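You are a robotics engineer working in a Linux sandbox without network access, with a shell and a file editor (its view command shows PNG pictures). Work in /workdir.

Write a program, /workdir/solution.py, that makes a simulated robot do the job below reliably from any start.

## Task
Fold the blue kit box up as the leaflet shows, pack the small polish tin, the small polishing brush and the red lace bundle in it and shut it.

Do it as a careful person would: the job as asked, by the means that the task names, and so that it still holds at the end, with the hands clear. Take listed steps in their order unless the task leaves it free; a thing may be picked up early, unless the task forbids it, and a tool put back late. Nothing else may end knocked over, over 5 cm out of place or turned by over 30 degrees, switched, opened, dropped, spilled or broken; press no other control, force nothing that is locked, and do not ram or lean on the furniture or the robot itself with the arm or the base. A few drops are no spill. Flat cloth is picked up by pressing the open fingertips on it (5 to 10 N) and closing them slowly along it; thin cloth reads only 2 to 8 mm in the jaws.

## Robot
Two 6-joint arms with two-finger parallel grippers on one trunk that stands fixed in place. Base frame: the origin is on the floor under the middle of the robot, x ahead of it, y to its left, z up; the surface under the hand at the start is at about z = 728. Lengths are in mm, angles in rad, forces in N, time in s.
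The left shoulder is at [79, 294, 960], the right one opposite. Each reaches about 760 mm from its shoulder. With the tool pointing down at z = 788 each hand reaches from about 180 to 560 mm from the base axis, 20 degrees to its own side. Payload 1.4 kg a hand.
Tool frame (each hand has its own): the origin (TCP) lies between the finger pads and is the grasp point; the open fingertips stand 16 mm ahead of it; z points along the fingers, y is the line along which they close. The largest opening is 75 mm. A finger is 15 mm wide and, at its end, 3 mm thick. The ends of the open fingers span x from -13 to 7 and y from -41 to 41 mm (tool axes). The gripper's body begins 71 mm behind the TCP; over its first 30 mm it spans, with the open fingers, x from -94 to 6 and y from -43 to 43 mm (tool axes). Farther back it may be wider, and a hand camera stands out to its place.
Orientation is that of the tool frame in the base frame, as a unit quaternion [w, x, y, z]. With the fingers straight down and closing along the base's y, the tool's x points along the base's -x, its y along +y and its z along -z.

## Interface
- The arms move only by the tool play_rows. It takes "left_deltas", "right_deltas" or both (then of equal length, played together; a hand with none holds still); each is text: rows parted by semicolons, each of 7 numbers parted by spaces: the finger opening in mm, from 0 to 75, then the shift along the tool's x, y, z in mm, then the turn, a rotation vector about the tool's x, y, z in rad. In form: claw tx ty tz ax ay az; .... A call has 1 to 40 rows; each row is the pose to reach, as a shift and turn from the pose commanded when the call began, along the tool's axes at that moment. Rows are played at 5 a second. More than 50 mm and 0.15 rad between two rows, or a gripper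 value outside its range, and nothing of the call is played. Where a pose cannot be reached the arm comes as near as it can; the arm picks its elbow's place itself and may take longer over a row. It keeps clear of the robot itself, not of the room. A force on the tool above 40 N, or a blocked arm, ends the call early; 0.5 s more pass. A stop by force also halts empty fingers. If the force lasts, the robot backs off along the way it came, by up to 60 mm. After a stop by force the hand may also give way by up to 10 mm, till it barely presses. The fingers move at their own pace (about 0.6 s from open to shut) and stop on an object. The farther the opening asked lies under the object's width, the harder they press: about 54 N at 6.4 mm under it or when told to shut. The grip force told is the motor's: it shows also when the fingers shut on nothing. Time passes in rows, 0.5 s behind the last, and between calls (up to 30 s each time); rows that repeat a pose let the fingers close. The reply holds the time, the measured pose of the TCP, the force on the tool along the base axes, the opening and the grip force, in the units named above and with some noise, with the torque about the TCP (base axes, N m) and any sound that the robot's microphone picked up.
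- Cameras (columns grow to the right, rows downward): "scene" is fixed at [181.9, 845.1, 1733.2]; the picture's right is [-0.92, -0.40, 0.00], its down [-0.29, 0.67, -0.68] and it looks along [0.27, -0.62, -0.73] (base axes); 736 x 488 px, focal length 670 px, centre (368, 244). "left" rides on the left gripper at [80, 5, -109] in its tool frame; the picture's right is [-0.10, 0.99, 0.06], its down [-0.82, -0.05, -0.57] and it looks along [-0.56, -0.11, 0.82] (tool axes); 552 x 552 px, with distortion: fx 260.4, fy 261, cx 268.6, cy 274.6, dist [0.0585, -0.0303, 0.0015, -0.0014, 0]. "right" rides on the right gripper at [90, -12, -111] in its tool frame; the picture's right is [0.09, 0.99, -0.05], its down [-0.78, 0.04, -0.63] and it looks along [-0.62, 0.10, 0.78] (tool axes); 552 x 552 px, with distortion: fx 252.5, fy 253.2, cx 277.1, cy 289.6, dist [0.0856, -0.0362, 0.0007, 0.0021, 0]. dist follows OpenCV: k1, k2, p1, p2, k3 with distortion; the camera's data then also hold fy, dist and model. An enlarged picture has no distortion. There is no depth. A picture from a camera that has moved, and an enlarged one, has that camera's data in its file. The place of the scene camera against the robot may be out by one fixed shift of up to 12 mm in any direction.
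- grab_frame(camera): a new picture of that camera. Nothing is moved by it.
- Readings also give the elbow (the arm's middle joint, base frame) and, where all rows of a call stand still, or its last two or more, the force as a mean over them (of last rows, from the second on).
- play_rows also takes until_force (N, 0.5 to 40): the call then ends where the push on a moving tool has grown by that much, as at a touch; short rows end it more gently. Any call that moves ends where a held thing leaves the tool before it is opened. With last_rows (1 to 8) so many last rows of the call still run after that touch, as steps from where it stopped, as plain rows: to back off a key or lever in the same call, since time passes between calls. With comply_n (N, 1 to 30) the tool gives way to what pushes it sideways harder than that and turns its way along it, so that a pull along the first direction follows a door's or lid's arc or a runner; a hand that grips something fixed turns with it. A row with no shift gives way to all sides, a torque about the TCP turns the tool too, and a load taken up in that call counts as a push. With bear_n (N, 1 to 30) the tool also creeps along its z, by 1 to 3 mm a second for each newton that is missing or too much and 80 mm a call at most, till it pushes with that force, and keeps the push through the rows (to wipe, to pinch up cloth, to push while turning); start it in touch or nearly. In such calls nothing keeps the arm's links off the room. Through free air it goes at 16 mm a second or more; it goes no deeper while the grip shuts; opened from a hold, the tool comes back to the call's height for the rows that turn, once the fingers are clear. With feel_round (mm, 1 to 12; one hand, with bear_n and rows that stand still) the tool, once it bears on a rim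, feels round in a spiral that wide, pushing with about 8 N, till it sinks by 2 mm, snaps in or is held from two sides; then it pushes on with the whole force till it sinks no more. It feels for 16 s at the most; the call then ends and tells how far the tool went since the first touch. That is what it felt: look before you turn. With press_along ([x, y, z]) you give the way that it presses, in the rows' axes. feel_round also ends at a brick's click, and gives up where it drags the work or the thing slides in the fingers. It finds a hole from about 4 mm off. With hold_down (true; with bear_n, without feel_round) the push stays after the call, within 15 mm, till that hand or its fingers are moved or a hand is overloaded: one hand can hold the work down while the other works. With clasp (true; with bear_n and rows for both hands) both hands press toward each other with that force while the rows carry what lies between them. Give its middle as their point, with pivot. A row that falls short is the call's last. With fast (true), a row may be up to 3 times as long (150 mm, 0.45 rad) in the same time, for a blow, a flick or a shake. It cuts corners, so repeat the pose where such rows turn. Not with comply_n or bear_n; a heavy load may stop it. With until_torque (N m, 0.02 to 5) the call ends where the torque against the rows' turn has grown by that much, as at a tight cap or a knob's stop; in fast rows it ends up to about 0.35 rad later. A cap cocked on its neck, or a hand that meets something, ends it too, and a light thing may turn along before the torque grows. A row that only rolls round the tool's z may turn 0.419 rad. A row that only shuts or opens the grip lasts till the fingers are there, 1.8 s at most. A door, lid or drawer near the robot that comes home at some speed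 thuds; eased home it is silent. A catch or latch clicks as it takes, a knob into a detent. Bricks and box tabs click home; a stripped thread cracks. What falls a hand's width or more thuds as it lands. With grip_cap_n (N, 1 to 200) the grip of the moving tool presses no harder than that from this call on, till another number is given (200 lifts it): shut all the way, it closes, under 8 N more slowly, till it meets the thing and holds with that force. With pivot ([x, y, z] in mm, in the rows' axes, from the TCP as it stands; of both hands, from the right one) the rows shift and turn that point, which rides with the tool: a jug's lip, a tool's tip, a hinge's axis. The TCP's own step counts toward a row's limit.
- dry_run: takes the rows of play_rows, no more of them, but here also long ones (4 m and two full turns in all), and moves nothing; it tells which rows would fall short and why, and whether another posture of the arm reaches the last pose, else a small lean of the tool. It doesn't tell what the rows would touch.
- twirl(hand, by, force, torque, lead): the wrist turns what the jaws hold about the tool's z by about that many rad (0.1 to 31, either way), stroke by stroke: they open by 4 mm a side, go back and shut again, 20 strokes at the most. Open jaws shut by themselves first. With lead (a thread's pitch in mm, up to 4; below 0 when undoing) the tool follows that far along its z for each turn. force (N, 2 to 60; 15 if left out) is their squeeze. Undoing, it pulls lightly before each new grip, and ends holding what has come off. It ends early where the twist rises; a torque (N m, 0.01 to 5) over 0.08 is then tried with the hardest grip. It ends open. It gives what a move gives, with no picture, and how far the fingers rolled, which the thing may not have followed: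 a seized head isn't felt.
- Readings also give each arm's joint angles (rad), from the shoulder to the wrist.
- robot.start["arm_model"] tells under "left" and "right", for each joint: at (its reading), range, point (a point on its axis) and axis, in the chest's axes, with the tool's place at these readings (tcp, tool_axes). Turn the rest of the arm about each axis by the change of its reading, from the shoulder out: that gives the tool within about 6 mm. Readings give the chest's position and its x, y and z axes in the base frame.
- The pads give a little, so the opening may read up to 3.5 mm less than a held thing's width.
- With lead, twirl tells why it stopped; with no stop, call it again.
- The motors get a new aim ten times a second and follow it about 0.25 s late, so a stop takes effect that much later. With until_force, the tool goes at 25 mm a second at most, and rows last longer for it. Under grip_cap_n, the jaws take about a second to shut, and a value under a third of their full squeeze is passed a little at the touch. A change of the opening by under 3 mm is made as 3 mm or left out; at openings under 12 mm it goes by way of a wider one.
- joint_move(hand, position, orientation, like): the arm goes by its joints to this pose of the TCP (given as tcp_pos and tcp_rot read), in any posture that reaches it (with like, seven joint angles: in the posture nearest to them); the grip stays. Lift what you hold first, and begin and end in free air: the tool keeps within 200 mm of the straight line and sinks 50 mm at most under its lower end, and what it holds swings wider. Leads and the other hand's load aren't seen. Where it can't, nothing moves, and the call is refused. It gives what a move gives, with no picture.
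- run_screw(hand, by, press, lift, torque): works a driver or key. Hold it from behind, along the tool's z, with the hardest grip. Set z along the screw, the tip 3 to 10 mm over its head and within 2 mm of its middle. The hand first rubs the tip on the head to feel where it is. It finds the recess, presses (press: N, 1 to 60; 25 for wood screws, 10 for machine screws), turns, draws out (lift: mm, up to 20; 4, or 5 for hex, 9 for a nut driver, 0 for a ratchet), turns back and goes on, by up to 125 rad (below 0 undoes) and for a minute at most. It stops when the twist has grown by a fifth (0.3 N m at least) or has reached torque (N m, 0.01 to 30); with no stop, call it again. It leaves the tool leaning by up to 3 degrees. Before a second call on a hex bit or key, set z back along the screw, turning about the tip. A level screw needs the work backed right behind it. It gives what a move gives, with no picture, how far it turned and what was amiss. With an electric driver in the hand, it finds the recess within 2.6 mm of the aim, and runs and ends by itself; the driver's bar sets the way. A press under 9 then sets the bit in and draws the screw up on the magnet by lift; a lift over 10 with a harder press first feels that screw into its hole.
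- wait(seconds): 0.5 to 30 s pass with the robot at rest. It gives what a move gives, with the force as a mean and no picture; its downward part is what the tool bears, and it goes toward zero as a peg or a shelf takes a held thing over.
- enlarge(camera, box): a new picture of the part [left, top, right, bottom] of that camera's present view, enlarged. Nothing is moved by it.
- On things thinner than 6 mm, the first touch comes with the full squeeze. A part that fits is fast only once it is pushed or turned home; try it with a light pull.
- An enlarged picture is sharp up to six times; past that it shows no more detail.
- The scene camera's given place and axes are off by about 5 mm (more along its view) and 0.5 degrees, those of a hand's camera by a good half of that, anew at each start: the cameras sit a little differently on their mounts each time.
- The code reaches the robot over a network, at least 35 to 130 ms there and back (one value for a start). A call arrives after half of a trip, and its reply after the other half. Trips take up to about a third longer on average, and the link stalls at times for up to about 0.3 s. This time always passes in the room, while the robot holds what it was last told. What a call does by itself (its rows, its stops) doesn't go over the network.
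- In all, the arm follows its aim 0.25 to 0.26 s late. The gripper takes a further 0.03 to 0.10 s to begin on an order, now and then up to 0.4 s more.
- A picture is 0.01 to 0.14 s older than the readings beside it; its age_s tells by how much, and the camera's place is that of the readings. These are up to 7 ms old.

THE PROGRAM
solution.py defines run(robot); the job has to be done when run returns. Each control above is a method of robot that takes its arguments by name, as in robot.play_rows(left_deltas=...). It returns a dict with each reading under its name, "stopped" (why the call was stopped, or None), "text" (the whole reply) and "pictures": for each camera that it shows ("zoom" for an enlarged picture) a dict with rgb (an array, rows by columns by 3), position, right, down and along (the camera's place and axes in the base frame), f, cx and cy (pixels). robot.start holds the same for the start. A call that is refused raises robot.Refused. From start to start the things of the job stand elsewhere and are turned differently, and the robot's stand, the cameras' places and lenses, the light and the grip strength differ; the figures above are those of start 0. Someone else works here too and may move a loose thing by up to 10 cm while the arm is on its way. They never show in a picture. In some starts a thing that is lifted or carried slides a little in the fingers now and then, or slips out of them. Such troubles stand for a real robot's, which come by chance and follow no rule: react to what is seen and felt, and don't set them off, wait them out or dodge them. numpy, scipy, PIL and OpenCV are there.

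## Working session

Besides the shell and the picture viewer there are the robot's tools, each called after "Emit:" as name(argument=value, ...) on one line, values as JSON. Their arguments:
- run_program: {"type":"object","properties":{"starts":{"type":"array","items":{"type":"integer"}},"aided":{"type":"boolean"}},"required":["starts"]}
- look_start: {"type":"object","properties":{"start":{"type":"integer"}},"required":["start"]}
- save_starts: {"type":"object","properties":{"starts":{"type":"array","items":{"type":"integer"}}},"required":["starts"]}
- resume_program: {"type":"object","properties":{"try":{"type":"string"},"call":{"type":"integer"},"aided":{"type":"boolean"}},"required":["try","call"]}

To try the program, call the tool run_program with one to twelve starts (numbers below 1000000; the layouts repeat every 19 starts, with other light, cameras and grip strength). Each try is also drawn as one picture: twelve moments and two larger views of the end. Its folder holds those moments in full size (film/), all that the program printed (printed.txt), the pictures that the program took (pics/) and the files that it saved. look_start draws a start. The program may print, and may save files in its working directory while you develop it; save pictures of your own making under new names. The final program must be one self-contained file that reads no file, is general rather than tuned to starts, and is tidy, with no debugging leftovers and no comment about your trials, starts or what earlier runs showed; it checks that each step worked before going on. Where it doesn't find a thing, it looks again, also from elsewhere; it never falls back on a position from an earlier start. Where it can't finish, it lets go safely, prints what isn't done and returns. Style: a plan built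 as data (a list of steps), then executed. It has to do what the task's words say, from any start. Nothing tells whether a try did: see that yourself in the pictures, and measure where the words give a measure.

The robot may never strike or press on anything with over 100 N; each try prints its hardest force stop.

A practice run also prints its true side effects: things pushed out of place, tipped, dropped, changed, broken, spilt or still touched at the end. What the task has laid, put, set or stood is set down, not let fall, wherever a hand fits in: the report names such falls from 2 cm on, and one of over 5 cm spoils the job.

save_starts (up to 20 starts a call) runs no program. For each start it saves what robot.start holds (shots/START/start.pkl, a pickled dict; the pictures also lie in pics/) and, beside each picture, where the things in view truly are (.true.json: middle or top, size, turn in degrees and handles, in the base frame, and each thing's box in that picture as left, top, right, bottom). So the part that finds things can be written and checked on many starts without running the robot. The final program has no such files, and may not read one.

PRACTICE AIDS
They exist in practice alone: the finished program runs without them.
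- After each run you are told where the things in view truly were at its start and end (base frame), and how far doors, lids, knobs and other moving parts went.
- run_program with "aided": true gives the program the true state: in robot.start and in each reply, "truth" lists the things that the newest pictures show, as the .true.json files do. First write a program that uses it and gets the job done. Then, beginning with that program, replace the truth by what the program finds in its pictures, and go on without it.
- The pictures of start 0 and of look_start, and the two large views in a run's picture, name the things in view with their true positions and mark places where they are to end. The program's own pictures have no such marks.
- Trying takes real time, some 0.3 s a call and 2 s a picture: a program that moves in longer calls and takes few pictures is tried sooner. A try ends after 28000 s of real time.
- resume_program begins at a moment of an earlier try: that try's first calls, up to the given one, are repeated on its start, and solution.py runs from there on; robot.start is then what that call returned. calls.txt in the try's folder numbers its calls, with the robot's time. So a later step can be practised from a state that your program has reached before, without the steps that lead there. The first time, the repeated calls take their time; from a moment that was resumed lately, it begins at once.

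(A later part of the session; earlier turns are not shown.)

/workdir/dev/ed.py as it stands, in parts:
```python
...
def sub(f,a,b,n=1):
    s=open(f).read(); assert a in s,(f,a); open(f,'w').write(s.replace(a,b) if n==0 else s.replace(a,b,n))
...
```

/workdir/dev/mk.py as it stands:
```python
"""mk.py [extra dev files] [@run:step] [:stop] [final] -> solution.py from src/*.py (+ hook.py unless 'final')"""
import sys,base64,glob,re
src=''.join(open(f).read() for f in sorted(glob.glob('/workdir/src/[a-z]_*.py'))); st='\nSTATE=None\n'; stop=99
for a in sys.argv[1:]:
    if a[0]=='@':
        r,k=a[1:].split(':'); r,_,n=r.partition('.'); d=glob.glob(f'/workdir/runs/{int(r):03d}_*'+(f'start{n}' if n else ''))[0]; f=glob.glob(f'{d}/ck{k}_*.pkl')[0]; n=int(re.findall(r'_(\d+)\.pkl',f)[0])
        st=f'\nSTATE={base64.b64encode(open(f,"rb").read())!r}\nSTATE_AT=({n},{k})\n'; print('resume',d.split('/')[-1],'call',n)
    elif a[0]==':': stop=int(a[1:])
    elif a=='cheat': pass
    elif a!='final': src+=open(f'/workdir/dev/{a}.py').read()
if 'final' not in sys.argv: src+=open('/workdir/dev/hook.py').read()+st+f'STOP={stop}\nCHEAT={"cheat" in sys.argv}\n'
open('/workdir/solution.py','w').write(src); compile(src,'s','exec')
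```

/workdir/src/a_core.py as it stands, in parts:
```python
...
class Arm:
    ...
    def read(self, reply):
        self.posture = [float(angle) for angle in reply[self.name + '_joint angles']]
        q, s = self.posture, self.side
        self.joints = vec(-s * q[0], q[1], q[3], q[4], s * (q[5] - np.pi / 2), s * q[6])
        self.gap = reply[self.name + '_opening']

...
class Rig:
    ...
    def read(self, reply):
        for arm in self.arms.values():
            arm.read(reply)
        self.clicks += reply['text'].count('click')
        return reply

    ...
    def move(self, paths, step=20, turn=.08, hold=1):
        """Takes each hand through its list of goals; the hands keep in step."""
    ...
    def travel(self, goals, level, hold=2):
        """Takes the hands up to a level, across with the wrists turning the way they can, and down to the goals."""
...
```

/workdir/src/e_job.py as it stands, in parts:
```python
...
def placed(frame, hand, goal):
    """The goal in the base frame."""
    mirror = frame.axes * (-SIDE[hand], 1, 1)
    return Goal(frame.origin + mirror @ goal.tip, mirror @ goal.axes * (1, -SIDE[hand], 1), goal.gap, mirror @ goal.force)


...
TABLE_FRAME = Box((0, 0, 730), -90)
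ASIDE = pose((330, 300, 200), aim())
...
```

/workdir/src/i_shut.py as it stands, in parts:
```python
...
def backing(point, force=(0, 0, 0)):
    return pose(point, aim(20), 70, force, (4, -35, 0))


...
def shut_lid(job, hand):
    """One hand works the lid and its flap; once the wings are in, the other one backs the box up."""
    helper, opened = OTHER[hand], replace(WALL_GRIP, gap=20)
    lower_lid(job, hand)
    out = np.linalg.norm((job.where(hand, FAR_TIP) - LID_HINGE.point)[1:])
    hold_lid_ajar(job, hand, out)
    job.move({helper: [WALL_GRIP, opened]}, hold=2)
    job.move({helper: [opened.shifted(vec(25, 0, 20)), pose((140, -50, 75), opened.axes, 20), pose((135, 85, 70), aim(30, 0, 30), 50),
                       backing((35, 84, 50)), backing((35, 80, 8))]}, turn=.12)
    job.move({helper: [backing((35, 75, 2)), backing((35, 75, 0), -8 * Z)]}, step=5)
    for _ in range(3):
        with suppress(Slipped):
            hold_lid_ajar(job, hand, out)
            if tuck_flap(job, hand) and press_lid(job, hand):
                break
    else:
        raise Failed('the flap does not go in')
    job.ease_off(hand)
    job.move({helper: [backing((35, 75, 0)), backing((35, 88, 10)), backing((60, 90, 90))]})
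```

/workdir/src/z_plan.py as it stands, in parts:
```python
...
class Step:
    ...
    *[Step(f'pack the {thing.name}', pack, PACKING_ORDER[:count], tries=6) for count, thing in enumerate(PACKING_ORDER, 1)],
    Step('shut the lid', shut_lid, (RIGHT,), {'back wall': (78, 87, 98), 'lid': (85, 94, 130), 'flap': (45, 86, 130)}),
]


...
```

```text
truly, parts that move: blue kit box right front ear turns from 90 (shut) to 0 (open) degrees: -0 at the start, -27.9 to 153.2 on the way, 89.6 at the end; blue kit box left front ear turns from 90 (shut) to 0 (open) degrees: -0 at the start, -29 to 151.5 on the way, 89.6 at the end; blue kit box left side turns from 90 (shut) to 0 (open) degrees: 0 at the start, 0 to 146.9 on the way, 89.8 at the end; blue kit box right side turns from 90 (shut) to 0 (open) degrees: 0 at the start, 0 to 146.6 on the way, 89.6 at the end; blue kit box front wall turns from 90 (shut) to 0 (open) degrees: -0 at the start, -0 to 90.7 on the way, 89.3 at the end; blue kit box wall top turns from 90 (shut) to 0 (open) degrees: -0 at the start, -0 to 98.5 on the way, 88.6 at the end; blue kit box inner wall turns from 90 (shut) to 0 (open) degrees: 0 at the start, 0 to 108.7 on the way, 90.5 at the end; blue kit box left back ear turns from 90 (shut) to 0 (open) degrees: 0 at the start, -29 to 155.2 on the way, 89.4 at the end
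The box is folded, packed and shut.

start 216: the program ran to its end; ended at 1162 s after 494 calls; force stops 0; side effects: none; picture: runs/075_start216/film.png
truly, at the start (base frame, mm): blue kit box middle [466.0, 59.0, 731.0], turned -72.0 degrees; small polish tin middle [638.0, 356.0, 739.0], turned -72.0 degrees; blue kit box inside top [467.0, 59.0, 732.0], turned -72.0 degrees; small polishing brush middle [454.0, -175.0, 740.0], turned 159.0 degrees; red lace bundle middle [339.0, 299.0, 738.0], turned -111.0 degrees; blue kit box inner wall middle [332.0, 14.0, 731.0], turned to 0.0 degrees (shut 90.0, open 0.0); blue kit box wall top middle [356.0, 22.0, 731.0], turned to -0.0 degrees (shut 90.0, open 0.0); blue kit box front wall middle [381.0, 31.0, 731.0], turned to -0.0 degrees (shut 90.0, open 0.0); blue kit box right front ear middle [416.0, -83.0, 731.0], turned to -0.0 degrees (shut 90.0, open 0.0); blue kit box left front ear middle [341.0, 143.0, 731.0], turned to -0.0 degrees (shut 90.0, open 0.0); blue kit box left side middle [428.0, 172.0, 731.0], turned to 0.0 degrees (shut 90.0, open 0.0); blue kit box right side middle [503.0, -54.0, 731.0], turned to 0.0 degrees (shut 90.0, open 0.0); blue kit box left back ear middle [512.0, 200.0, 731.0], turned to 0.0 degrees (shut 90.0, open 0.0); shaped foam pad middle [455.0, -277.0, 734.0], turned -39.0 degrees; blue kit box back wall middle [550.0, 87.0, 731.0], turned to -0.0 degrees (shut 90.0, open 0.0); blue kit box right back ear middle [587.0, -26.0, 731.0], turned to 0.0 degrees (shut 90.0, open 0.0)
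truly, at the end (base frame, mm): blue kit box middle [392.0, 8.0, 731.0], turned -91.0 degrees; blue kit box inside top [394.0, 8.0, 732.0], turned -91.0 degrees; blue kit box right lid wing middle [395.0, -82.0, 757.0], turned to 98.3 degrees (shut 90.0, open 0.0); blue kit box right side middle [390.0, -89.0, 753.0], turned to 89.5 degrees (shut 90.0, open 0.0); blue kit box left side middle [394.0, 104.0, 753.0], turned to 89.8 degrees (shut 90.0, open 0.0); blue kit box left lid wing middle [399.0, 97.0, 757.0], turned to 100.1 degrees (shut 90.0, open 0.0); blue kit box left front ear middle [330.0, 77.0, 753.0], turned to 89.6 degrees (shut 90.0, open 0.0); blue kit box right front ear middle [328.0, -59.0, 753.0], turned to 89.6 degrees (shut 90.0, open 0.0); blue kit box lid middle [399.0, 8.0, 774.0], turned to 94.4 degrees (shut 90.0, open 0.0); blue kit box wall top middle [329.0, 9.0, 776.0], turned to 87.9 degrees (shut 90.0, open 0.0); blue kit box lid flap middle [337.0, 9.0, 753.0], turned to 85.2 degrees (shut 90.0, open 0.0); blue kit box front wall middle [326.0, 9.0, 753.0], turned to 89.3 degrees (shut 90.0, open 0.0); blue kit box back wall middle [460.0, 6.0, 753.0], turned to 87.4 degrees (shut 90.0, open 0.0); shaped foam pad middle [455.0, -277.0, 734.0], turned -39.0 degrees; red lock pin middle [335.0, -389.0, 738.0], turned -135.0 degrees; small white sole middle [551.0, -389.0, 734.0], turned 15.0 degrees
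truly, parts that move: blue kit box inner wall turns from 90 (shut) to 0 (open) degrees: 0 at the start, 0 to 110.8 on the way, 91.2 at the end; blue kit box wall top turns from 90 (shut) to 0 (open) degrees: -0 at the start, -0 to 98.3 on the way, 87.9 at the end; blue kit box front wall turns from 90 (shut) to 0 (open) degrees: -0 at the start, -0.1 to 90.7 on the way, 89.3 at the end; blue kit box right front ear turns from 90 (shut) to 0 (open) degrees: -0 at the start, -28.9 to 152.6 on the way, 89.6 at the end; blue kit box left front ear turns from 90 (shut) to 0 (open) degrees: -0 at the start, -27.9 to 151.3 on the way, 89.6 at the end; blue kit box left side turns from 90 (shut) to 0 (open) degrees: 0 at the start, 0 to 146.5 on the way, 89.8 at the end; blue kit box right side turns from 90 (shut) to 0 (open) degrees: 0 at the start, 0 to 146.9 on the way, 89.5 at the end; blue kit box left back ear turns from 90 (shut) to 0 (open) degrees: 0 at the start, -27.9 to 157.1 on the way, 89.4 at the end
The box is folded, packed and shut.

start 218: the program ran to its end; ended at 1070 s after 490 calls; force stops 0; side effects: none; picture: runs/075_start218/film.png
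truly, at the start (base frame, mm): blue kit box middle [394.0, -9.0, 735.0], turned -107.0 degrees; small polish tin middle [369.0, 278.0, 743.0], turned -141.0 degrees; blue kit box inside top [396.0, -10.0, 737.0], turned -107.0 degrees; small polishing brush middle [382.0, -306.0, 745.0], turned -98.0 degrees; red lace bundle middle [341.0, 197.0, 743.0], turned -164.0 degrees; blue kit box right front ear middle [272.0, -97.0, 735.0], turned to -0.0 degrees (shut 90.0, open 0.0); blue kit box right side middle [360.0, -123.0, 735.0], turned to 0.0 degrees (shut 90.0, open 0.0); blue kit box front wall middle [309.0, 16.0, 735.0], turned to -0.0 degrees (shut 90.0, open 0.0); blue kit box wall top middle [284.0, 24.0, 735.0], turned to -0.0 degrees (shut 90.0, open 0.0); blue kit box inner wall middle [259.0, 31.0, 735.0], turned to -0.0 degrees (shut 90.0, open 0.0); blue kit box right back ear middle [445.0, -149.0, 735.0], turned to 0.0 degrees (shut 90.0, open 0.0); blue kit box back wall middle [480.0, -35.0, 735.0], turned to -0.0 degrees (shut 90.0, open 0.0); blue kit box left front ear middle [340.0, 131.0, 735.0], turned to -0.0 degrees (shut 90.0, open 0.0); blue kit box left side middle [428.0, 105.0, 735.0], turned to 0.0 degrees (shut 90.0, open 0.0); blue kit box right lid wing middle [531.0, -164.0, 735.0], turned to 0.0 degrees (shut 90.0, open 0.0); blue kit box lid middle [560.0, -59.0, 735.0], turned to -0.0 degrees (shut 90.0, open 0.0)
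truly, at the end (base frame, mm): blue kit box middle [396.0, 12.0, 735.0], turned -90.0 degrees; blue kit box inside top [398.0, 12.0, 737.0], turned -90.0 degrees; blue kit box right lid wing middle [401.0, -79.0, 762.0], turned to 92.4 degrees (shut 90.0, open 0.0); blue kit box right side middle [396.0, -84.0, 758.0], turned to 89.6 degrees (shut 90.0, open 0.0); blue kit box left side middle [396.0, 109.0, 758.0], turned to 89.5 degrees (shut 90.0, open 0.0); blue kit box left lid wing middle [401.0, 102.0, 762.0], turned to 99.2 degrees (shut 90.0, open 0.0); blue kit box right front ear middle [333.0, -56.0, 758.0], turned to 89.6 degrees (shut 90.0, open 0.0); blue kit box left front ear middle [332.0, 80.0, 758.0], turned to 89.6 degrees (shut 90.0, open 0.0); blue kit box lid middle [403.0, 12.0, 778.0], turned to 94.6 degrees (shut 90.0, open 0.0); blue kit box wall top middle [332.0, 12.0, 781.0], turned to 89.5 degrees (shut 90.0, open 0.0); blue kit box lid flap middle [341.0, 12.0, 758.0], turned to 85.0 degrees (shut 90.0, open 0.0); blue kit box front wall middle [329.0, 12.0, 758.0], turned to 89.3 degrees (shut 90.0, open 0.0); blue kit box back wall middle [464.0, 13.0, 758.0], turned to 87.4 degrees (shut 90.0, open 0.0); shaped foam pad middle [498.0, -370.0, 739.0], turned 7.0 degrees; small white sole middle [510.0, -526.0, 739.0], turned 21.0 degrees
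truly, parts that move: blue kit box right front ear turns from 90 (shut) to 0 (open) degrees: -0 at the start, -31.1 to 151.9 on the way, 89.6 at the end; blue kit box right side turns from 90 (shut) to 0 (open) degrees: 0 at the start, 0 to 147.4 on the way, 89.6 at the end; blue kit box front wall turns from 90 (shut) to 0 (open) degrees: -0 at the start, -0 to 90.7 on the way, 89.3 at the end; blue kit box wall top turns from 90 (shut) to 0 (open) degrees: -0 at the start, -0 to 98.3 on the way, 89.5 at the end; blue kit box inner wall turns from 90 (shut) to 0 (open) degrees: -0 at the start, -0 to 108.4 on the way, 89.5 at the end; blue kit box right back ear turns from 90 (shut) to 0 (open) degrees: 0 at the start, -31 to 157.6 on the way, 89.4 at the end; blue kit box back wall turns from 90 (shut) to 0 (open) degrees: -0 at the start, -0.3 to 90.6 on the way, 87.4 at the end; blue kit box left front ear turns from 90 (shut) to 0 (open) degrees: -0 at the start, -27.9 to 153.7 on the way, 89.6 at the end
The box is folded, packed and shut.

start 219: the program ran to its end; ended at 1391 s after 615 calls; force stops 0; side effects: none; picture: runs/075_start219/film.png
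truly, at the start (base frame, mm): blue kit box middle [398.0, -42.0, 724.0], turned -87.0 degrees; small polish tin middle [404.0, 163.0, 732.0], turned 103.0 degrees; blue kit box inside top [399.0, -42.0, 725.0], turned -87.0 degrees; small polishing brush middle [288.0, 236.0, 733.0], turned -15.0 degrees; red lace bundle middle [400.0, -222.0, 731.0], turned -138.0 degrees; blue kit box right front ear middle [311.0, -165.0, 724.0], turned to -0.0 degrees (shut 90.0, open 0.0); blue kit box front wall middle [308.0, -46.0, 724.0], turned to -0.0 degrees (shut 90.0, open 0.0); blue kit box wall top middle [283.0, -47.0, 724.0], turned to -0.0 degrees (shut 90.0, open 0.0); blue kit box inner wall middle [257.0, -48.0, 724.0], turned to 0.0 degrees (shut 90.0, open 0.0); blue kit box right side middle [403.0, -161.0, 724.0], turned to 0.0 degrees (shut 90.0, open 0.0); blue kit box left front ear middle [301.0, 73.0, 724.0], turned to -0.0 degrees (shut 90.0, open 0.0); blue kit box left side middle [392.0, 77.0, 724.0], turned to 0.0 degrees (shut 90.0, open 0.0); blue kit box right back ear middle [491.0, -157.0, 724.0], turned to 0.0 degrees (shut 90.0, open 0.0); blue kit box back wall middle [487.0, -38.0, 724.0], turned to -0.0 degrees (shut 90.0, open 0.0); blue kit box left back ear middle [481.0, 80.0, 724.0], turned to 0.0 degrees (shut 90.0, open 0.0); blue kit box right lid wing middle [578.0, -143.0, 724.0], turned to 0.0 degrees (shut 90.0, open 0.0)
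truly, at the end (base frame, mm): blue kit box middle [387.0, 15.0, 724.0], turned -89.0 degrees; blue kit box right lid wing middle [392.0, -75.0, 752.0], turned to 97.1 degrees (shut 90.0, open 0.0); blue kit box right side middle [389.0, -82.0, 747.0], turned to 89.8 degrees (shut 90.0, open 0.0); blue kit box left lid wing middle [389.0, 106.0, 752.0], turned to 92.2 degrees (shut 90.0, open 0.0); blue kit box left side middle [385.0, 111.0, 747.0], turned to 89.2 degrees (shut 90.0, open 0.0); blue kit box right front ear middle [325.0, -55.0, 747.0], turned to 89.6 degrees (shut 90.0, open 0.0); blue kit box left front ear middle [322.0, 82.0, 747.0], turned to 89.6 degrees (shut 90.0, open 0.0); blue kit box lid middle [393.0, 15.0, 769.0], turned to 92.4 degrees (shut 90.0, open 0.0); blue kit box wall top middle [323.0, 13.0, 769.0], turned to 87.8 degrees (shut 90.0, open 0.0); blue kit box lid flap middle [331.0, 14.0, 750.0], turned to 87.4 degrees (shut 90.0, open 0.0); blue kit box front wall middle [320.0, 13.0, 747.0], turned to 89.3 degrees (shut 90.0, open 0.0); blue kit box back wall middle [454.0, 16.0, 747.0], turned to 88.0 degrees (shut 90.0, open 0.0); shaped foam pad middle [404.0, -389.0, 727.0], turned 13.0 degrees; small white sole middle [420.0, -491.0, 727.0], turned 4.0 degrees; box leaflet middle [788.0, 13.0, 855.0], turned -89.0 degrees
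truly, parts that move: blue kit box right front ear turns from 90 (shut) to 0 (open) degrees: -0 at the start, -26.6 to 148.8 on the way, 89.6 at the end; blue kit box front wall turns from 90 (shut) to 0 (open) degrees: -0 at the start, -0 to 90.8 on the way, 89.3 at the end; blue kit box wall top turns from 90 (shut) to 0 (open) degrees: -0 at the start, -0 to 97.9 on the way, 87.8 at the end; blue kit box inner wall turns from 90 (shut) to 0 (open) degrees: 0 at the start, 0 to 109 on the way, 91.3 at the end; blue kit box right side turns from 90 (shut) to 0 (open) degrees: 0 at the start, 0 to 145.5 on the way, 89.8 at the end; blue kit box left front ear turns from 90 (shut) to 0 (open) degrees: -0 at the start, -24.1 to 150.4 on the way, 89.6 at the end; blue kit box left side turns from 90 (shut) to 0 (open) degrees: 0 at the start, 0 to 144.7 on the way, 89.2 at the end; blue kit box right back ear turns from 90 (shut) to 0 (open) degrees: 0 at the start, -26.6 to 156.2 on the way, 89.7 at the end
fold the right side up: the right front ear stands at 88 degrees
fold the right side up: the right front ear stands at 80 degrees
fold the right side up: the right front ear stands at 87 degrees
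The box is folded, packed and shut.

start 220: the program ran to its end; ended at 1325 s after 577 calls; force stops 0; side effects: none; picture: runs/075_start220/film.png
truly, at the start (base frame, mm): blue kit box middle [467.0, 95.0, 728.0], turned -155.0 degrees; small polish tin middle [406.0, 353.0, 736.0], turned 175.0 degrees; blue kit box inside top [467.0, 94.0, 729.0], turned -155.0 degrees; small polishing brush middle [320.0, 318.0, 737.0], turned -171.0 degrees; red lace bundle middle [369.0, -274.0, 735.0], turned -166.0 degrees; blue kit box inner wall middle [406.0, 222.0, 728.0], turned to 0.0 degrees (shut 90.0, open 0.0); blue kit box wall top middle [417.0, 199.0, 728.0], turned to -0.0 degrees (shut 90.0, open 0.0); blue kit box right front ear middle [320.0, 127.0, 728.0], turned to -0.0 degrees (shut 90.0, open 0.0); blue kit box front wall middle [428.0, 176.0, 728.0], turned to -0.0 degrees (shut 90.0, open 0.0); blue kit box right side middle [359.0, 44.0, 728.0], turned to 0.0 degrees (shut 90.0, open 0.0); blue kit box right back ear middle [397.0, -36.0, 728.0], turned to 0.0 degrees (shut 90.0, open 0.0); blue kit box right lid wing middle [444.0, -111.0, 728.0], turned to 0.0 degrees (shut 90.0, open 0.0); blue kit box left front ear middle [535.0, 229.0, 728.0], turned to -0.0 degrees (shut 90.0, open 0.0); blue kit box back wall middle [505.0, 14.0, 728.0], turned to -0.0 degrees (shut 90.0, open 0.0); blue kit box left side middle [574.0, 146.0, 728.0], turned to 0.0 degrees (shut 90.0, open 0.0); blue kit box lid middle [541.0, -61.0, 728.0], turned to -0.0 degrees (shut 90.0, open 0.0)
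truly, at the end (base frame, mm): blue kit box middle [388.0, -10.0, 728.0], turned -89.0 degrees; blue kit box inside top [389.0, -10.0, 729.0], turned -89.0 degrees; blue kit box left lid wing middle [390.0, 82.0, 754.0], turned to 92.4 degrees (shut 90.0, open 0.0); blue kit box left side middle [385.0, 87.0, 751.0], turned to 89.6 degrees (shut 90.0, open 0.0); blue kit box right lid wing middle [395.0, -100.0, 754.0], turned to 93.5 degrees (shut 90.0, open 0.0); blue kit box right side middle [390.0, -106.0, 751.0], turned to 89.5 degrees (shut 90.0, open 0.0); blue kit box left front ear middle [323.0, 57.0, 751.0], turned to 89.6 degrees (shut 90.0, open 0.0); blue kit box right front ear middle [326.0, -79.0, 751.0], turned to 89.6 degrees (shut 90.0, open 0.0); blue kit box lid middle [395.0, -9.0, 771.0], turned to 94.7 degrees (shut 90.0, open 0.0); blue kit box wall top middle [324.0, -11.0, 773.0], turned to 89.5 degrees (shut 90.0, open 0.0); blue kit box lid flap middle [332.0, -11.0, 750.0], turned to 84.9 degrees (shut 90.0, open 0.0); blue kit box front wall middle [321.0, -11.0, 751.0], turned to 89.3 degrees (shut 90.0, open 0.0); blue kit box back wall middle [455.0, -8.0, 751.0], turned to 87.3 degrees (shut 90.0, open 0.0); shaped foam pad middle [491.0, -307.0, 731.0], turned 33.0 degrees; small white sole middle [504.0, -432.0, 731.0], turned 7.0 degrees; box leaflet middle [784.0, 28.0, 859.0], turned -79.0 degrees
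truly, parts that move: blue kit box inner wall turns from 90 (shut) to 0 (open) degrees: 0 at the start, 0 to 108.5 on the way, 89.6 at the end; blue kit box wall top turns from 90 (shut) to 0 (open) degrees: -0 at the start, -0 to 97.9 on the way, 89.5 at the end; blue kit box right front ear turns from 90 (shut) to 0 (open) degrees: -0 at the start, -23.6 to 152 on the way, 89.6 at the end; blue kit box front wall turns from 90 (shut) to 0 (open) degrees: -0 at the start, -0 to 90.8 on the way, 89.3 at the end; blue kit box right side turns from 90 (shut) to 0 (open) degrees: 0 at the start, 0 to 144.5 on the way, 89.5 at the end; blue kit box right back ear turns from 90 (shut) to 0 (open) degrees: 0 at the start, -23.5 to 158.8 on the way, 89.4 at the end; blue kit box right lid wing turns from 90 (shut) to 0 (open) degrees: 0 at the start, 0 to 163.5 on the way, 93.5 at the end; blue kit box left front ear turns from 90 (shut) to 0 (open) degrees: -0 at the start, -24.1 to 150.9 on the way, 89.6 at the end
roll the front wall over and lock it: a move was cut short (right hand out of reach, approached as far as the arm can: row 1 (row 1: the arm can't take that pose from this posture; short by 0.0 mm and 0.052 rad))
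fold the right lid wing in: the right wing stands at 53 degrees
The box is folded, packed and shut.

start 223: the program ran to its end; ended at 1162 s after 513 calls; force stops 0; side effects: none; picture: runs/075_start223/film.png
truly, at the start (base frame, mm): blue kit box middle [448.0, 19.0, 739.0], turned -97.0 degrees; small polish tin middle [447.0, 231.0, 747.0], turned 136.0 degrees; blue kit box inside top [450.0, 19.0, 741.0], turned -97.0 degrees; small polishing brush middle [428.0, -169.0, 749.0], turned 139.0 degrees; red lace bundle middle [520.0, 238.0, 747.0], turned 131.0 degrees; blue kit box right front ear middle [343.0, -88.0, 739.0], turned to -0.0 degrees (shut 90.0, open 0.0); blue kit box wall top middle [334.0, 33.0, 739.0], turned to -0.0 degrees (shut 90.0, open 0.0); blue kit box front wall middle [360.0, 30.0, 739.0], turned to -0.0 degrees (shut 90.0, open 0.0); blue kit box inner wall middle [309.0, 36.0, 739.0], turned to -0.0 degrees (shut 90.0, open 0.0); blue kit box right side middle [434.0, -99.0, 739.0], turned to 0.0 degrees (shut 90.0, open 0.0); blue kit box right back ear middle [522.0, -110.0, 739.0], turned to 0.0 degrees (shut 90.0, open 0.0); blue kit box left front ear middle [372.0, 148.0, 739.0], turned to -0.0 degrees (shut 90.0, open 0.0); blue kit box back wall middle [537.0, 8.0, 739.0], turned to -0.0 degrees (shut 90.0, open 0.0); blue kit box left side middle [463.0, 137.0, 739.0], turned to 0.0 degrees (shut 90.0, open 0.0); blue kit box right lid wing middle [610.0, -110.0, 739.0], turned to 0.0 degrees (shut 90.0, open 0.0); blue kit box left back ear middle [551.0, 126.0, 739.0], turned to 0.0 degrees (shut 90.0, open 0.0)
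truly, at the end (base frame, mm): blue kit box middle [406.0, 10.0, 739.0], turned -91.0 degrees; blue kit box inside top [407.0, 10.0, 741.0], turned -91.0 degrees; blue kit box right lid wing middle [408.0, -80.0, 766.0], turned to 99.3 degrees (shut 90.0, open 0.0); blue kit box right side middle [403.0, -87.0, 762.0], turned to 89.7 degrees (shut 90.0, open 0.0); blue kit box left lid wing middle [412.0, 99.0, 766.0], turned to 99.4 degrees (shut 90.0, open 0.0); blue kit box left side middle [408.0, 106.0, 762.0], turned to 89.3 degrees (shut 90.0, open 0.0); blue kit box left front ear middle [344.0, 80.0, 762.0], turned to 89.6 degrees (shut 90.0, open 0.0); blue kit box right front ear middle [340.0, -57.0, 762.0], turned to 89.6 degrees (shut 90.0, open 0.0); blue kit box lid middle [413.0, 10.0, 783.0], turned to 93.8 degrees (shut 90.0, open 0.0); blue kit box wall top middle [342.0, 11.0, 784.0], turned to 89.6 degrees (shut 90.0, open 0.0); blue kit box lid flap middle [350.0, 11.0, 764.0], turned to 85.8 degrees (shut 90.0, open 0.0); blue kit box front wall middle [339.0, 11.0, 762.0], turned to 89.3 degrees (shut 90.0, open 0.0); blue kit box back wall middle [473.0, 8.0, 762.0], turned to 87.3 degrees (shut 90.0, open 0.0); shaped foam pad middle [417.0, -403.0, 743.0], turned -19.0 degrees
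truly, parts that move: blue kit box right front ear turns from 90 (shut) to 0 (open) degrees: -0 at the start, -27.2 to 151.6 on the way, 89.6 at the end; blue kit box wall top turns from 90 (shut) to 0 (open) degrees: -0 at the start, -0 to 98.3 on the way, 89.6 at the end; blue kit box front wall turns from 90 (shut) to 0 (open) degrees: -0 at the start, -0 to 91.1 on the way, 89.3 at the end; blue kit box inner wall turns from 90 (shut) to 0 (open) degrees: -0 at the start, -0 to 108.4 on the way, 89.5 at the end; blue kit box right side turns from 90 (shut) to 0 (open) degrees: 0 at the start, 0 to 145.8 on the way, 89.7 at the end; blue kit box right back ear turns from 90 (shut) to 0 (open) degrees: 0 at the start, -27.2 to 156.4 on the way, 89.4 at the end; blue kit box left front ear turns from 90 (shut) to 0 (open) degrees: -0 at the start, -17.2 to 153.5 on the way, 89.6 at the end; blue kit box back wall turns from 90 (shut) to 0 (open) degrees: -0 at the start, -0.3 to 90.6 on the way, 87.3 at the end
The box is folded, packed and shut.

start 224: the program ran to its end; ended at 1134 s after 507 calls; force stops 0; side effects: none; picture: runs/075_start224/film.png
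truly, at the start (base frame, mm): blue kit box middle [463.0, -5.0, 739.0], turned -92.0 degrees; small polish tin middle [688.0, 190.0, 747.0], turned 60.0 degrees; blue kit box inside top [465.0, -5.0, 741.0], turned -92.0 degrees; small polishing brush middle [452.0, 231.0, 749.0], turned 128.0 degrees; red lace bundle middle [455.0, -267.0, 747.0], turned -139.0 degrees; blue kit box left front ear middle [376.0, 118.0, 739.0], turned to -0.0 degrees (shut 90.0, open 0.0); blue kit box left side middle [468.0, 114.0, 739.0], turned to 0.0 degrees (shut 90.0, open 0.0); blue kit box wall top middle [348.0, 0.0, 739.0], turned to -0.0 degrees (shut 90.0, open 0.0); blue kit box inner wall middle [323.0, 1.0, 739.0], turned to 0.0 degrees (shut 90.0, open 0.0); blue kit box front wall middle [374.0, -1.0, 739.0], turned to -0.0 degrees (shut 90.0, open 0.0); blue kit box right front ear middle [367.0, -120.0, 739.0], turned to -0.0 degrees (shut 90.0, open 0.0); blue kit box left back ear middle [556.0, 111.0, 739.0], turned to 0.0 degrees (shut 90.0, open 0.0); blue kit box right side middle [458.0, -124.0, 739.0], turned to 0.0 degrees (shut 90.0, open 0.0); blue kit box back wall middle [552.0, -8.0, 739.0], turned to -0.0 degrees (shut 90.0, open 0.0); blue kit box left lid wing middle [643.0, 97.0, 739.0], turned to 0.0 degrees (shut 90.0, open 0.0); blue kit box right back ear middle [547.0, -127.0, 739.0], turned to 0.0 degrees (shut 90.0, open 0.0)
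truly, at the end (base frame, mm): blue kit box middle [399.0, 12.0, 739.0], turned -88.0 degrees; blue kit box inside top [400.0, 12.0, 741.0], turned -88.0 degrees; blue kit box right side middle [402.0, -84.0, 762.0], turned to 89.9 degrees (shut 90.0, open 0.0); blue kit box right lid wing middle [407.0, -77.0, 765.0], turned to 97.1 degrees (shut 90.0, open 0.0); blue kit box left side middle [396.0, 109.0, 762.0], turned to 89.6 degrees (shut 90.0, open 0.0); blue kit box left lid wing middle [401.0, 102.0, 765.0], turned to 99.4 degrees (shut 90.0, open 0.0); blue kit box right front ear middle [338.0, -58.0, 762.0], turned to 89.6 degrees (shut 90.0, open 0.0); blue kit box left front ear middle [333.0, 78.0, 762.0], turned to 89.6 degrees (shut 90.0, open 0.0); blue kit box lid middle [406.0, 12.0, 782.0], turned to 94.9 degrees (shut 90.0, open 0.0); blue kit box wall top middle [335.0, 10.0, 784.0], turned to 88.3 degrees (shut 90.0, open 0.0); blue kit box lid flap middle [344.0, 10.0, 761.0], turned to 84.7 degrees (shut 90.0, open 0.0); blue kit box front wall middle [332.0, 10.0, 762.0], turned to 89.3 degrees (shut 90.0, open 0.0); blue kit box back wall middle [466.0, 14.0, 762.0], turned to 87.4 degrees (shut 90.0, open 0.0)
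truly, parts that move: blue kit box left front ear turns from 90 (shut) to 0 (open) degrees: -0 at the start, -27.9 to 154.8 on the way, 89.6 at the end; blue kit box left side turns from 90 (shut) to 0 (open) degrees: 0 at the start, 0 to 146.5 on the way, 89.6 at the end; blue kit box wall top turns from 90 (shut) to 0 (open) degrees: -0 at the start, -0 to 98.7 on the way, 88.3 at the end; blue kit box inner wall turns from 90 (shut) to 0 (open) degrees: 0 at the start, 0 to 108.7 on the way, 90.8 at the end; blue kit box front wall turns from 90 (shut) to 0 (open) degrees: -0 at the start, -0 to 90.9 on the way, 89.3 at the end; blue kit box right front ear turns from 90 (shut) to 0 (open) degrees: -0 at the start, -25.5 to 154.1 on the way, 89.6 at the end; blue kit box left back ear turns from 90 (shut) to 0 (open) degrees: 0 at the start, -27.9 to 155.4 on the way, 89.4 at the end; blue kit box right side turns from 90 (shut) to 0 (open) degrees: 0 at the start, 0 to 145.2 on the way, 89.9 at the end
set the polish tin out of the way: the polish tin is not between the fingers
The box is folded, packed and shut.

start 225: the program ran to its end; ended at 1160 s after 521 calls; force stops 0; side effects: none; picture: runs/075_start225/film.png
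truly, at the start (base frame, mm): blue kit box middle [328.0, 116.0, 731.0], turned -73.0 degrees; small polish tin middle [220.0, 425.0, 739.0], turned -59.0 degrees; blue kit box inside top [330.0, 116.0, 733.0], turned -73.0 degrees; small polishing brush middle [389.0, 404.0, 741.0], turned 5.0 degrees; red lace bundle middle [436.0, -64.0, 739.0], turned -164.0 degrees; blue kit box right front ear middle [276.0, -25.0, 731.0], turned to -0.0 degrees (shut 90.0, open 0.0); blue kit box right side middle [363.0, 2.0, 731.0], turned to 0.0 degrees (shut 90.0, open 0.0); blue kit box front wall middle [243.0, 89.0, 731.0], turned to -0.0 degrees (shut 90.0, open 0.0); blue kit box wall top middle [218.0, 82.0, 731.0], turned to -0.0 degrees (shut 90.0, open 0.0); blue kit box inner wall middle [194.0, 74.0, 731.0], turned to 0.0 degrees (shut 90.0, open 0.0); blue kit box right back ear middle [448.0, 28.0, 731.0], turned to 0.0 degrees (shut 90.0, open 0.0); blue kit box back wall middle [414.0, 142.0, 731.0], turned to -0.0 degrees (shut 90.0, open 0.0); blue kit box left side middle [293.0, 230.0, 731.0], turned to 0.0 degrees (shut 90.0, open 0.0); blue kit box left front ear middle [205.0, 202.0, 731.0], turned to -0.0 degrees (shut 90.0, open 0.0); blue kit box left back ear middle [378.0, 256.0, 731.0], turned to 0.0 degrees (shut 90.0, open 0.0); shaped foam pad middle [442.0, -198.0, 735.0], turned -9.0 degrees
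truly, at the end (base frame, mm): blue kit box middle [351.0, 20.0, 731.0], turned -88.0 degrees; blue kit box right lid wing middle [358.0, -71.0, 761.0], turned to 91.7 degrees (shut 90.0, open 0.0); blue kit box left lid wing middle [352.0, 110.0, 761.0], turned to 96.7 degrees (shut 90.0, open 0.0); blue kit box right side middle [354.0, -76.0, 754.0], turned to 89.8 degrees (shut 90.0, open 0.0); blue kit box left side middle [347.0, 117.0, 754.0], turned to 89.2 degrees (shut 90.0, open 0.0); blue kit box right front ear middle [290.0, -50.0, 754.0], turned to 89.6 degrees (shut 90.0, open 0.0); blue kit box left front ear middle [285.0, 86.0, 754.0], turned to 89.6 degrees (shut 90.0, open 0.0); blue kit box lid middle [358.0, 21.0, 778.0], turned to 91.5 degrees (shut 90.0, open 0.0); blue kit box wall top middle [287.0, 18.0, 776.0], turned to 89.3 degrees (shut 90.0, open 0.0); blue kit box lid flap middle [296.0, 18.0, 761.0], turned to 87.7 degrees (shut 90.0, open 0.0); blue kit box front wall middle [284.0, 18.0, 754.0], turned to 89.3 degrees (shut 90.0, open 0.0); shaped foam pad middle [442.0, -198.0, 735.0], turned -9.0 degrees; blue kit box back wall middle [419.0, 23.0, 754.0], turned to 87.1 degrees (shut 90.0, open 0.0); small white sole middle [479.0, -324.0, 735.0], turned 18.0 degrees; box leaflet middle [737.0, 138.0, 863.0], turned -87.0 degrees
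truly, parts that move: blue kit box right front ear turns from 90 (shut) to 0 (open) degrees: -0 at the start, -23.5 to 152.1 on the way, 89.6 at the end; blue kit box right side turns from 90 (shut) to 0 (open) degrees: 0 at the start, 0 to 144.4 on the way, 89.8 at the end; blue kit box front wall turns from 90 (shut) to 0 (open) degrees: -0 at the start, -0 to 90.8 on the way, 89.3 at the end; blue kit box wall top turns from 90 (shut) to 0 (open) degrees: -0 at the start, -0 to 98.5 on the way, 89.3 at the end; blue kit box inner wall turns from 90 (shut) to 0 (open) degrees: 0 at the start, 0 to 108.6 on the way, 89.8 at the end; blue kit box right back ear turns from 90 (shut) to 0 (open) degrees: 0 at the start, -23.5 to 158.9 on the way, 89.4 at the end; blue kit box back wall turns from 90 (shut) to 0 (open) degrees: -0 at the start, -0.2 to 90.6 on the way, 87.1 at the end; blue kit box left side turns from 90 (shut) to 0 (open) degrees: 0 at the start, 0 to 146.5 on the way, 89.2 at the end
The box is folded, packed and shut.

start 226: the program ran to its end; ended at 1160 s after 529 calls; force stops 0; side effects: none; picture: runs/075_start226/film.png
truly, at the start (base frame, mm): blue kit box middle [291.0, 3.0, 740.0], turned -94.0 degrees; small polish tin middle [392.0, 216.0, 748.0], turned -102.0 degrees; blue kit box inside top [293.0, 3.0, 742.0], turned -94.0 degrees; small polishing brush middle [533.0, 199.0, 750.0], turned 52.0 degrees; red lace bundle middle [316.0, -231.0, 748.0], turned 26.0 degrees; blue kit box left back ear middle [387.0, 116.0, 740.0], turned to 0.0 degrees (shut 90.0, open 0.0); blue kit box left side middle [299.0, 122.0, 740.0], turned to 0.0 degrees (shut 90.0, open 0.0); blue kit box right side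 middle [283.0, -116.0, 740.0], turned to 0.0 degrees (shut 90.0, open 0.0); blue kit box right front ear middle [192.0, -110.0, 740.0], turned to -0.0 degrees (shut 90.0, open 0.0); blue kit box left lid wing middle [474.0, 100.0, 740.0], turned to 0.0 degrees (shut 90.0, open 0.0); blue kit box front wall middle [202.0, 9.0, 740.0], turned to -0.0 degrees (shut 90.0, open 0.0); blue kit box wall top middle [176.0, 11.0, 740.0], turned to -0.0 degrees (shut 90.0, open 0.0); blue kit box left front ear middle [207.0, 128.0, 740.0], turned to -0.0 degrees (shut 90.0, open 0.0); blue kit box right back ear middle [372.0, -121.0, 740.0], turned to 0.0 degrees (shut 90.0, open 0.0); blue kit box back wall middle [380.0, -3.0, 740.0], turned to -0.0 degrees (shut 90.0, open 0.0); blue kit box inner wall middle [151.0, 12.0, 740.0], turned to -0.0 degrees (shut 90.0, open 0.0)
truly, at the end (base frame, mm): blue kit box middle [374.0, 5.0, 740.0], turned -89.0 degrees; blue kit box inside top [376.0, 5.0, 742.0], turned -89.0 degrees; blue kit box left lid wing middle [378.0, 96.0, 767.0], turned to 94.6 degrees (shut 90.0, open 0.0); blue kit box left side middle [373.0, 102.0, 763.0], turned to 89.4 degrees (shut 90.0, open 0.0); blue kit box right lid wing middle [381.0, -85.0, 767.0], turned to 96.5 degrees (shut 90.0, open 0.0); blue kit box right side middle [376.0, -91.0, 763.0], turned to 89.5 degrees (shut 90.0, open 0.0); blue kit box right front ear middle [312.0, -64.0, 763.0], turned to 89.6 degrees (shut 90.0, open 0.0); blue kit box left front ear middle [310.0, 72.0, 763.0], turned to 89.6 degrees (shut 90.0, open 0.0); blue kit box lid middle [382.0, 5.0, 784.0], turned to 94.2 degrees (shut 90.0, open 0.0); blue kit box wall top middle [311.0, 4.0, 785.0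], turned to 88.9 degrees (shut 90.0, open 0.0); blue kit box lid flap middle [319.0, 4.0, 764.0], turned to 85.4 degrees (shut 90.0, open 0.0); blue kit box front wall middle [308.0, 4.0, 763.0], turned to 89.3 degrees (shut 90.0, open 0.0); blue kit box back wall middle [442.0, 7.0, 763.0], turned to 87.3 degrees (shut 90.0, open 0.0); shaped foam pad middle [334.0, -423.0, 744.0], turned -38.0 degrees; box leaflet middle [765.0, -43.0, 871.0], turned -92.0 degrees
truly, parts that move: blue kit box left back ear turns from 90 (shut) to 0 (open) degrees: 0 at the start, -27.9 to 157.6 on the way, 89.4 at the end; blue kit box left side turns from 90 (shut) to 0 (open) degrees: 0 at the start, 0 to 146.5 on the way, 89.4 at the end; blue kit box right side turns from 90 (shut) to 0 (open) degrees: 0 at the start, 0 to 146.4 on the way, 89.5 at the end; blue kit box right front ear turns from 90 (shut) to 0 (open) degrees: -0 at the start, -27.9 to 150.8 on the way, 89.6 at the end; blue kit box left lid wing turns from 90 (shut) to 0 (open) degrees: 0 at the start, 0 to 163.5 on the way, 94.6 at the end; blue kit box front wall turns from 90 (shut) to 0 (open) degrees: -0 at the start, -0 to 90.7 on the way, 89.3 at the end; blue kit box wall top turns from 90 (shut) to 0 (open) degrees: -0 at the start, -0 to 97.9 on the way, 88.9 at the end; blue kit box left front ear turns from 90 (shut) to 0 (open) degrees: -0 at the start, -27.9 to 152.1 on the way, 89.6 at the end
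The box is folded, packed and shut.
```

```bash
cd /workdir; mkdir -p bak/d; cp src/* bak/d/; cp solution.py bak/d/solution_final_075.py; ls runs/075_start219 runs/075_start219/film; ls runs/075_start219/pics | wc -l; grep -n "out of reach" -r runs/075_start214/calls.txt | head; head -5 runs/075_start214/calls.txt
```

```text
runs/075_start219:
calls.txt
film
film.png
pics
printed.txt
solution.py

runs/075_start219/film:
00_0s.png
01_71s.png
02_110s.png
03_161s.png
04_223s.png
05_325s.png
06_455s.png
07_636s.png
08_876s.png
09_1033s.png
10_1211s.png
11_1391s.png
274
1 3.6 s play_rows
2 3.6 s grab_frame
3 3.7 s grab_frame
4 7.3 s play_rows
5 7.4 s grab_frame
```

View /workdir/runs/075_start225/film.png

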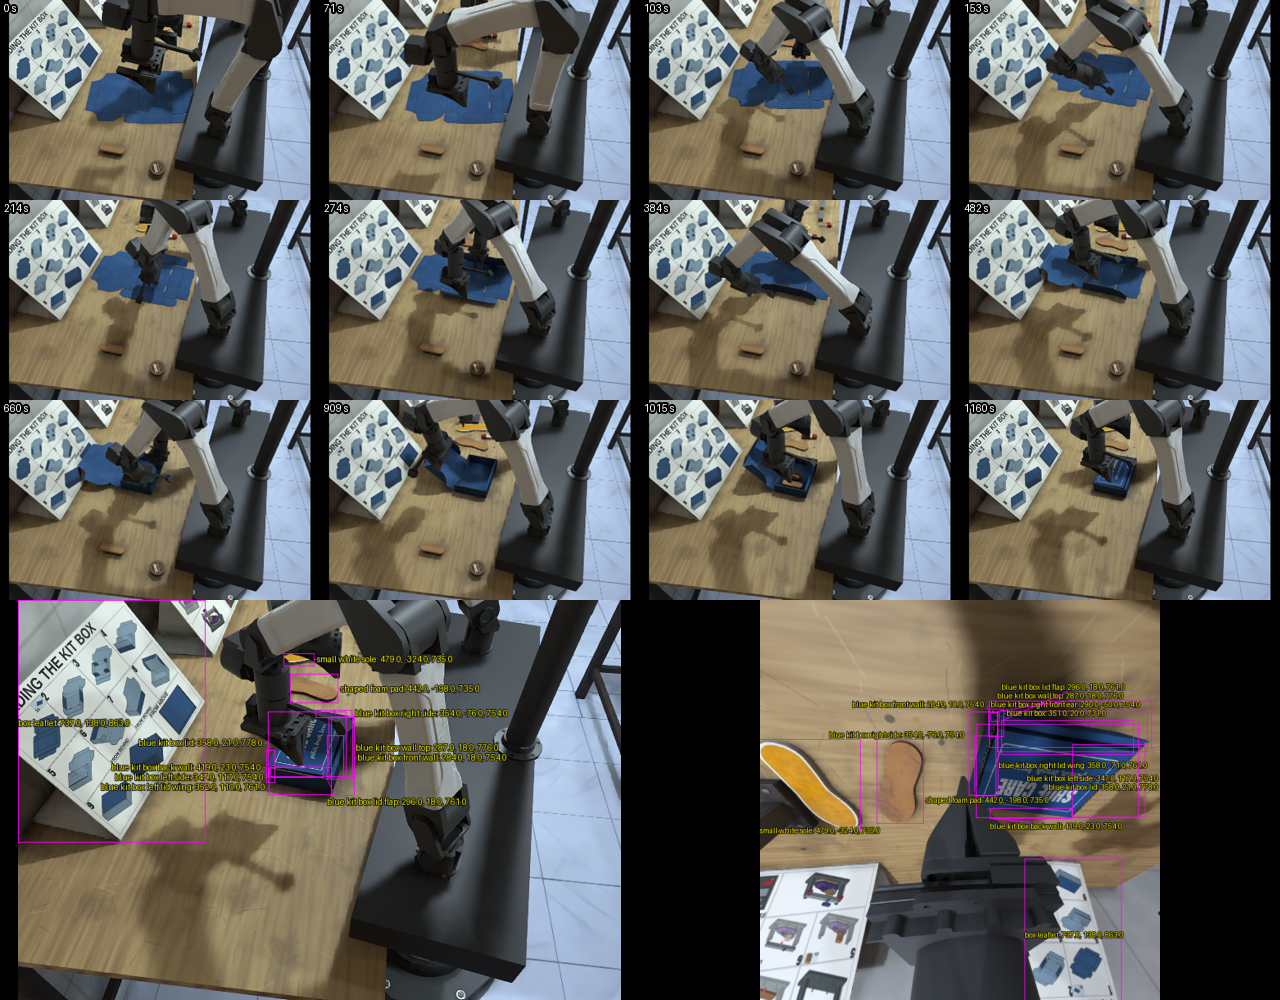

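```bash
cd /workdir/dev; cat ed.py; python3 - <<'E'
exec(open('ed.py').read())
sub(I,"""    job.move({helper: [backing((35, 75, 0)), backing((35, 88, 10)), backing((60, 90, 90))]})
""","""    job.move({helper: [backing((35, 75, 0)), backing((35, 88, 10)), backing((60, 90, 90))]})


def withdraw(job):
    job.rig.travel({hand: placed(TABLE_FRAME, hand, ASIDE) for hand in HANDS}, job.box.origin[2] + 120)
""")
sub(P,"""'flap': (45, 86, 130)}),
""","""'flap': (45, 86, 130)}),
    Step('take the hands clear', withdraw),
""")
E
cd ..; python3 dev/mk.py
```

```text
import re,os
os.chdir('/workdir')
def sub(f,a,b,n=1):
    s=open(f).read(); assert a in s,(f,a); open(f,'w').write(s.replace(a,b) if n==0 else s.replace(a,b,n))
def between(f,a,b,new):
    s=open(f).read(); i=s.index(a); j=s.index(b,i) if b else len(s); open(f,'w').write(s[:i]+new+s[j:])
A,B,C,D,E,F,G,H,I,P=['src/'+f for f in sorted(os.listdir('src')) if f.endswith('.py')]
```

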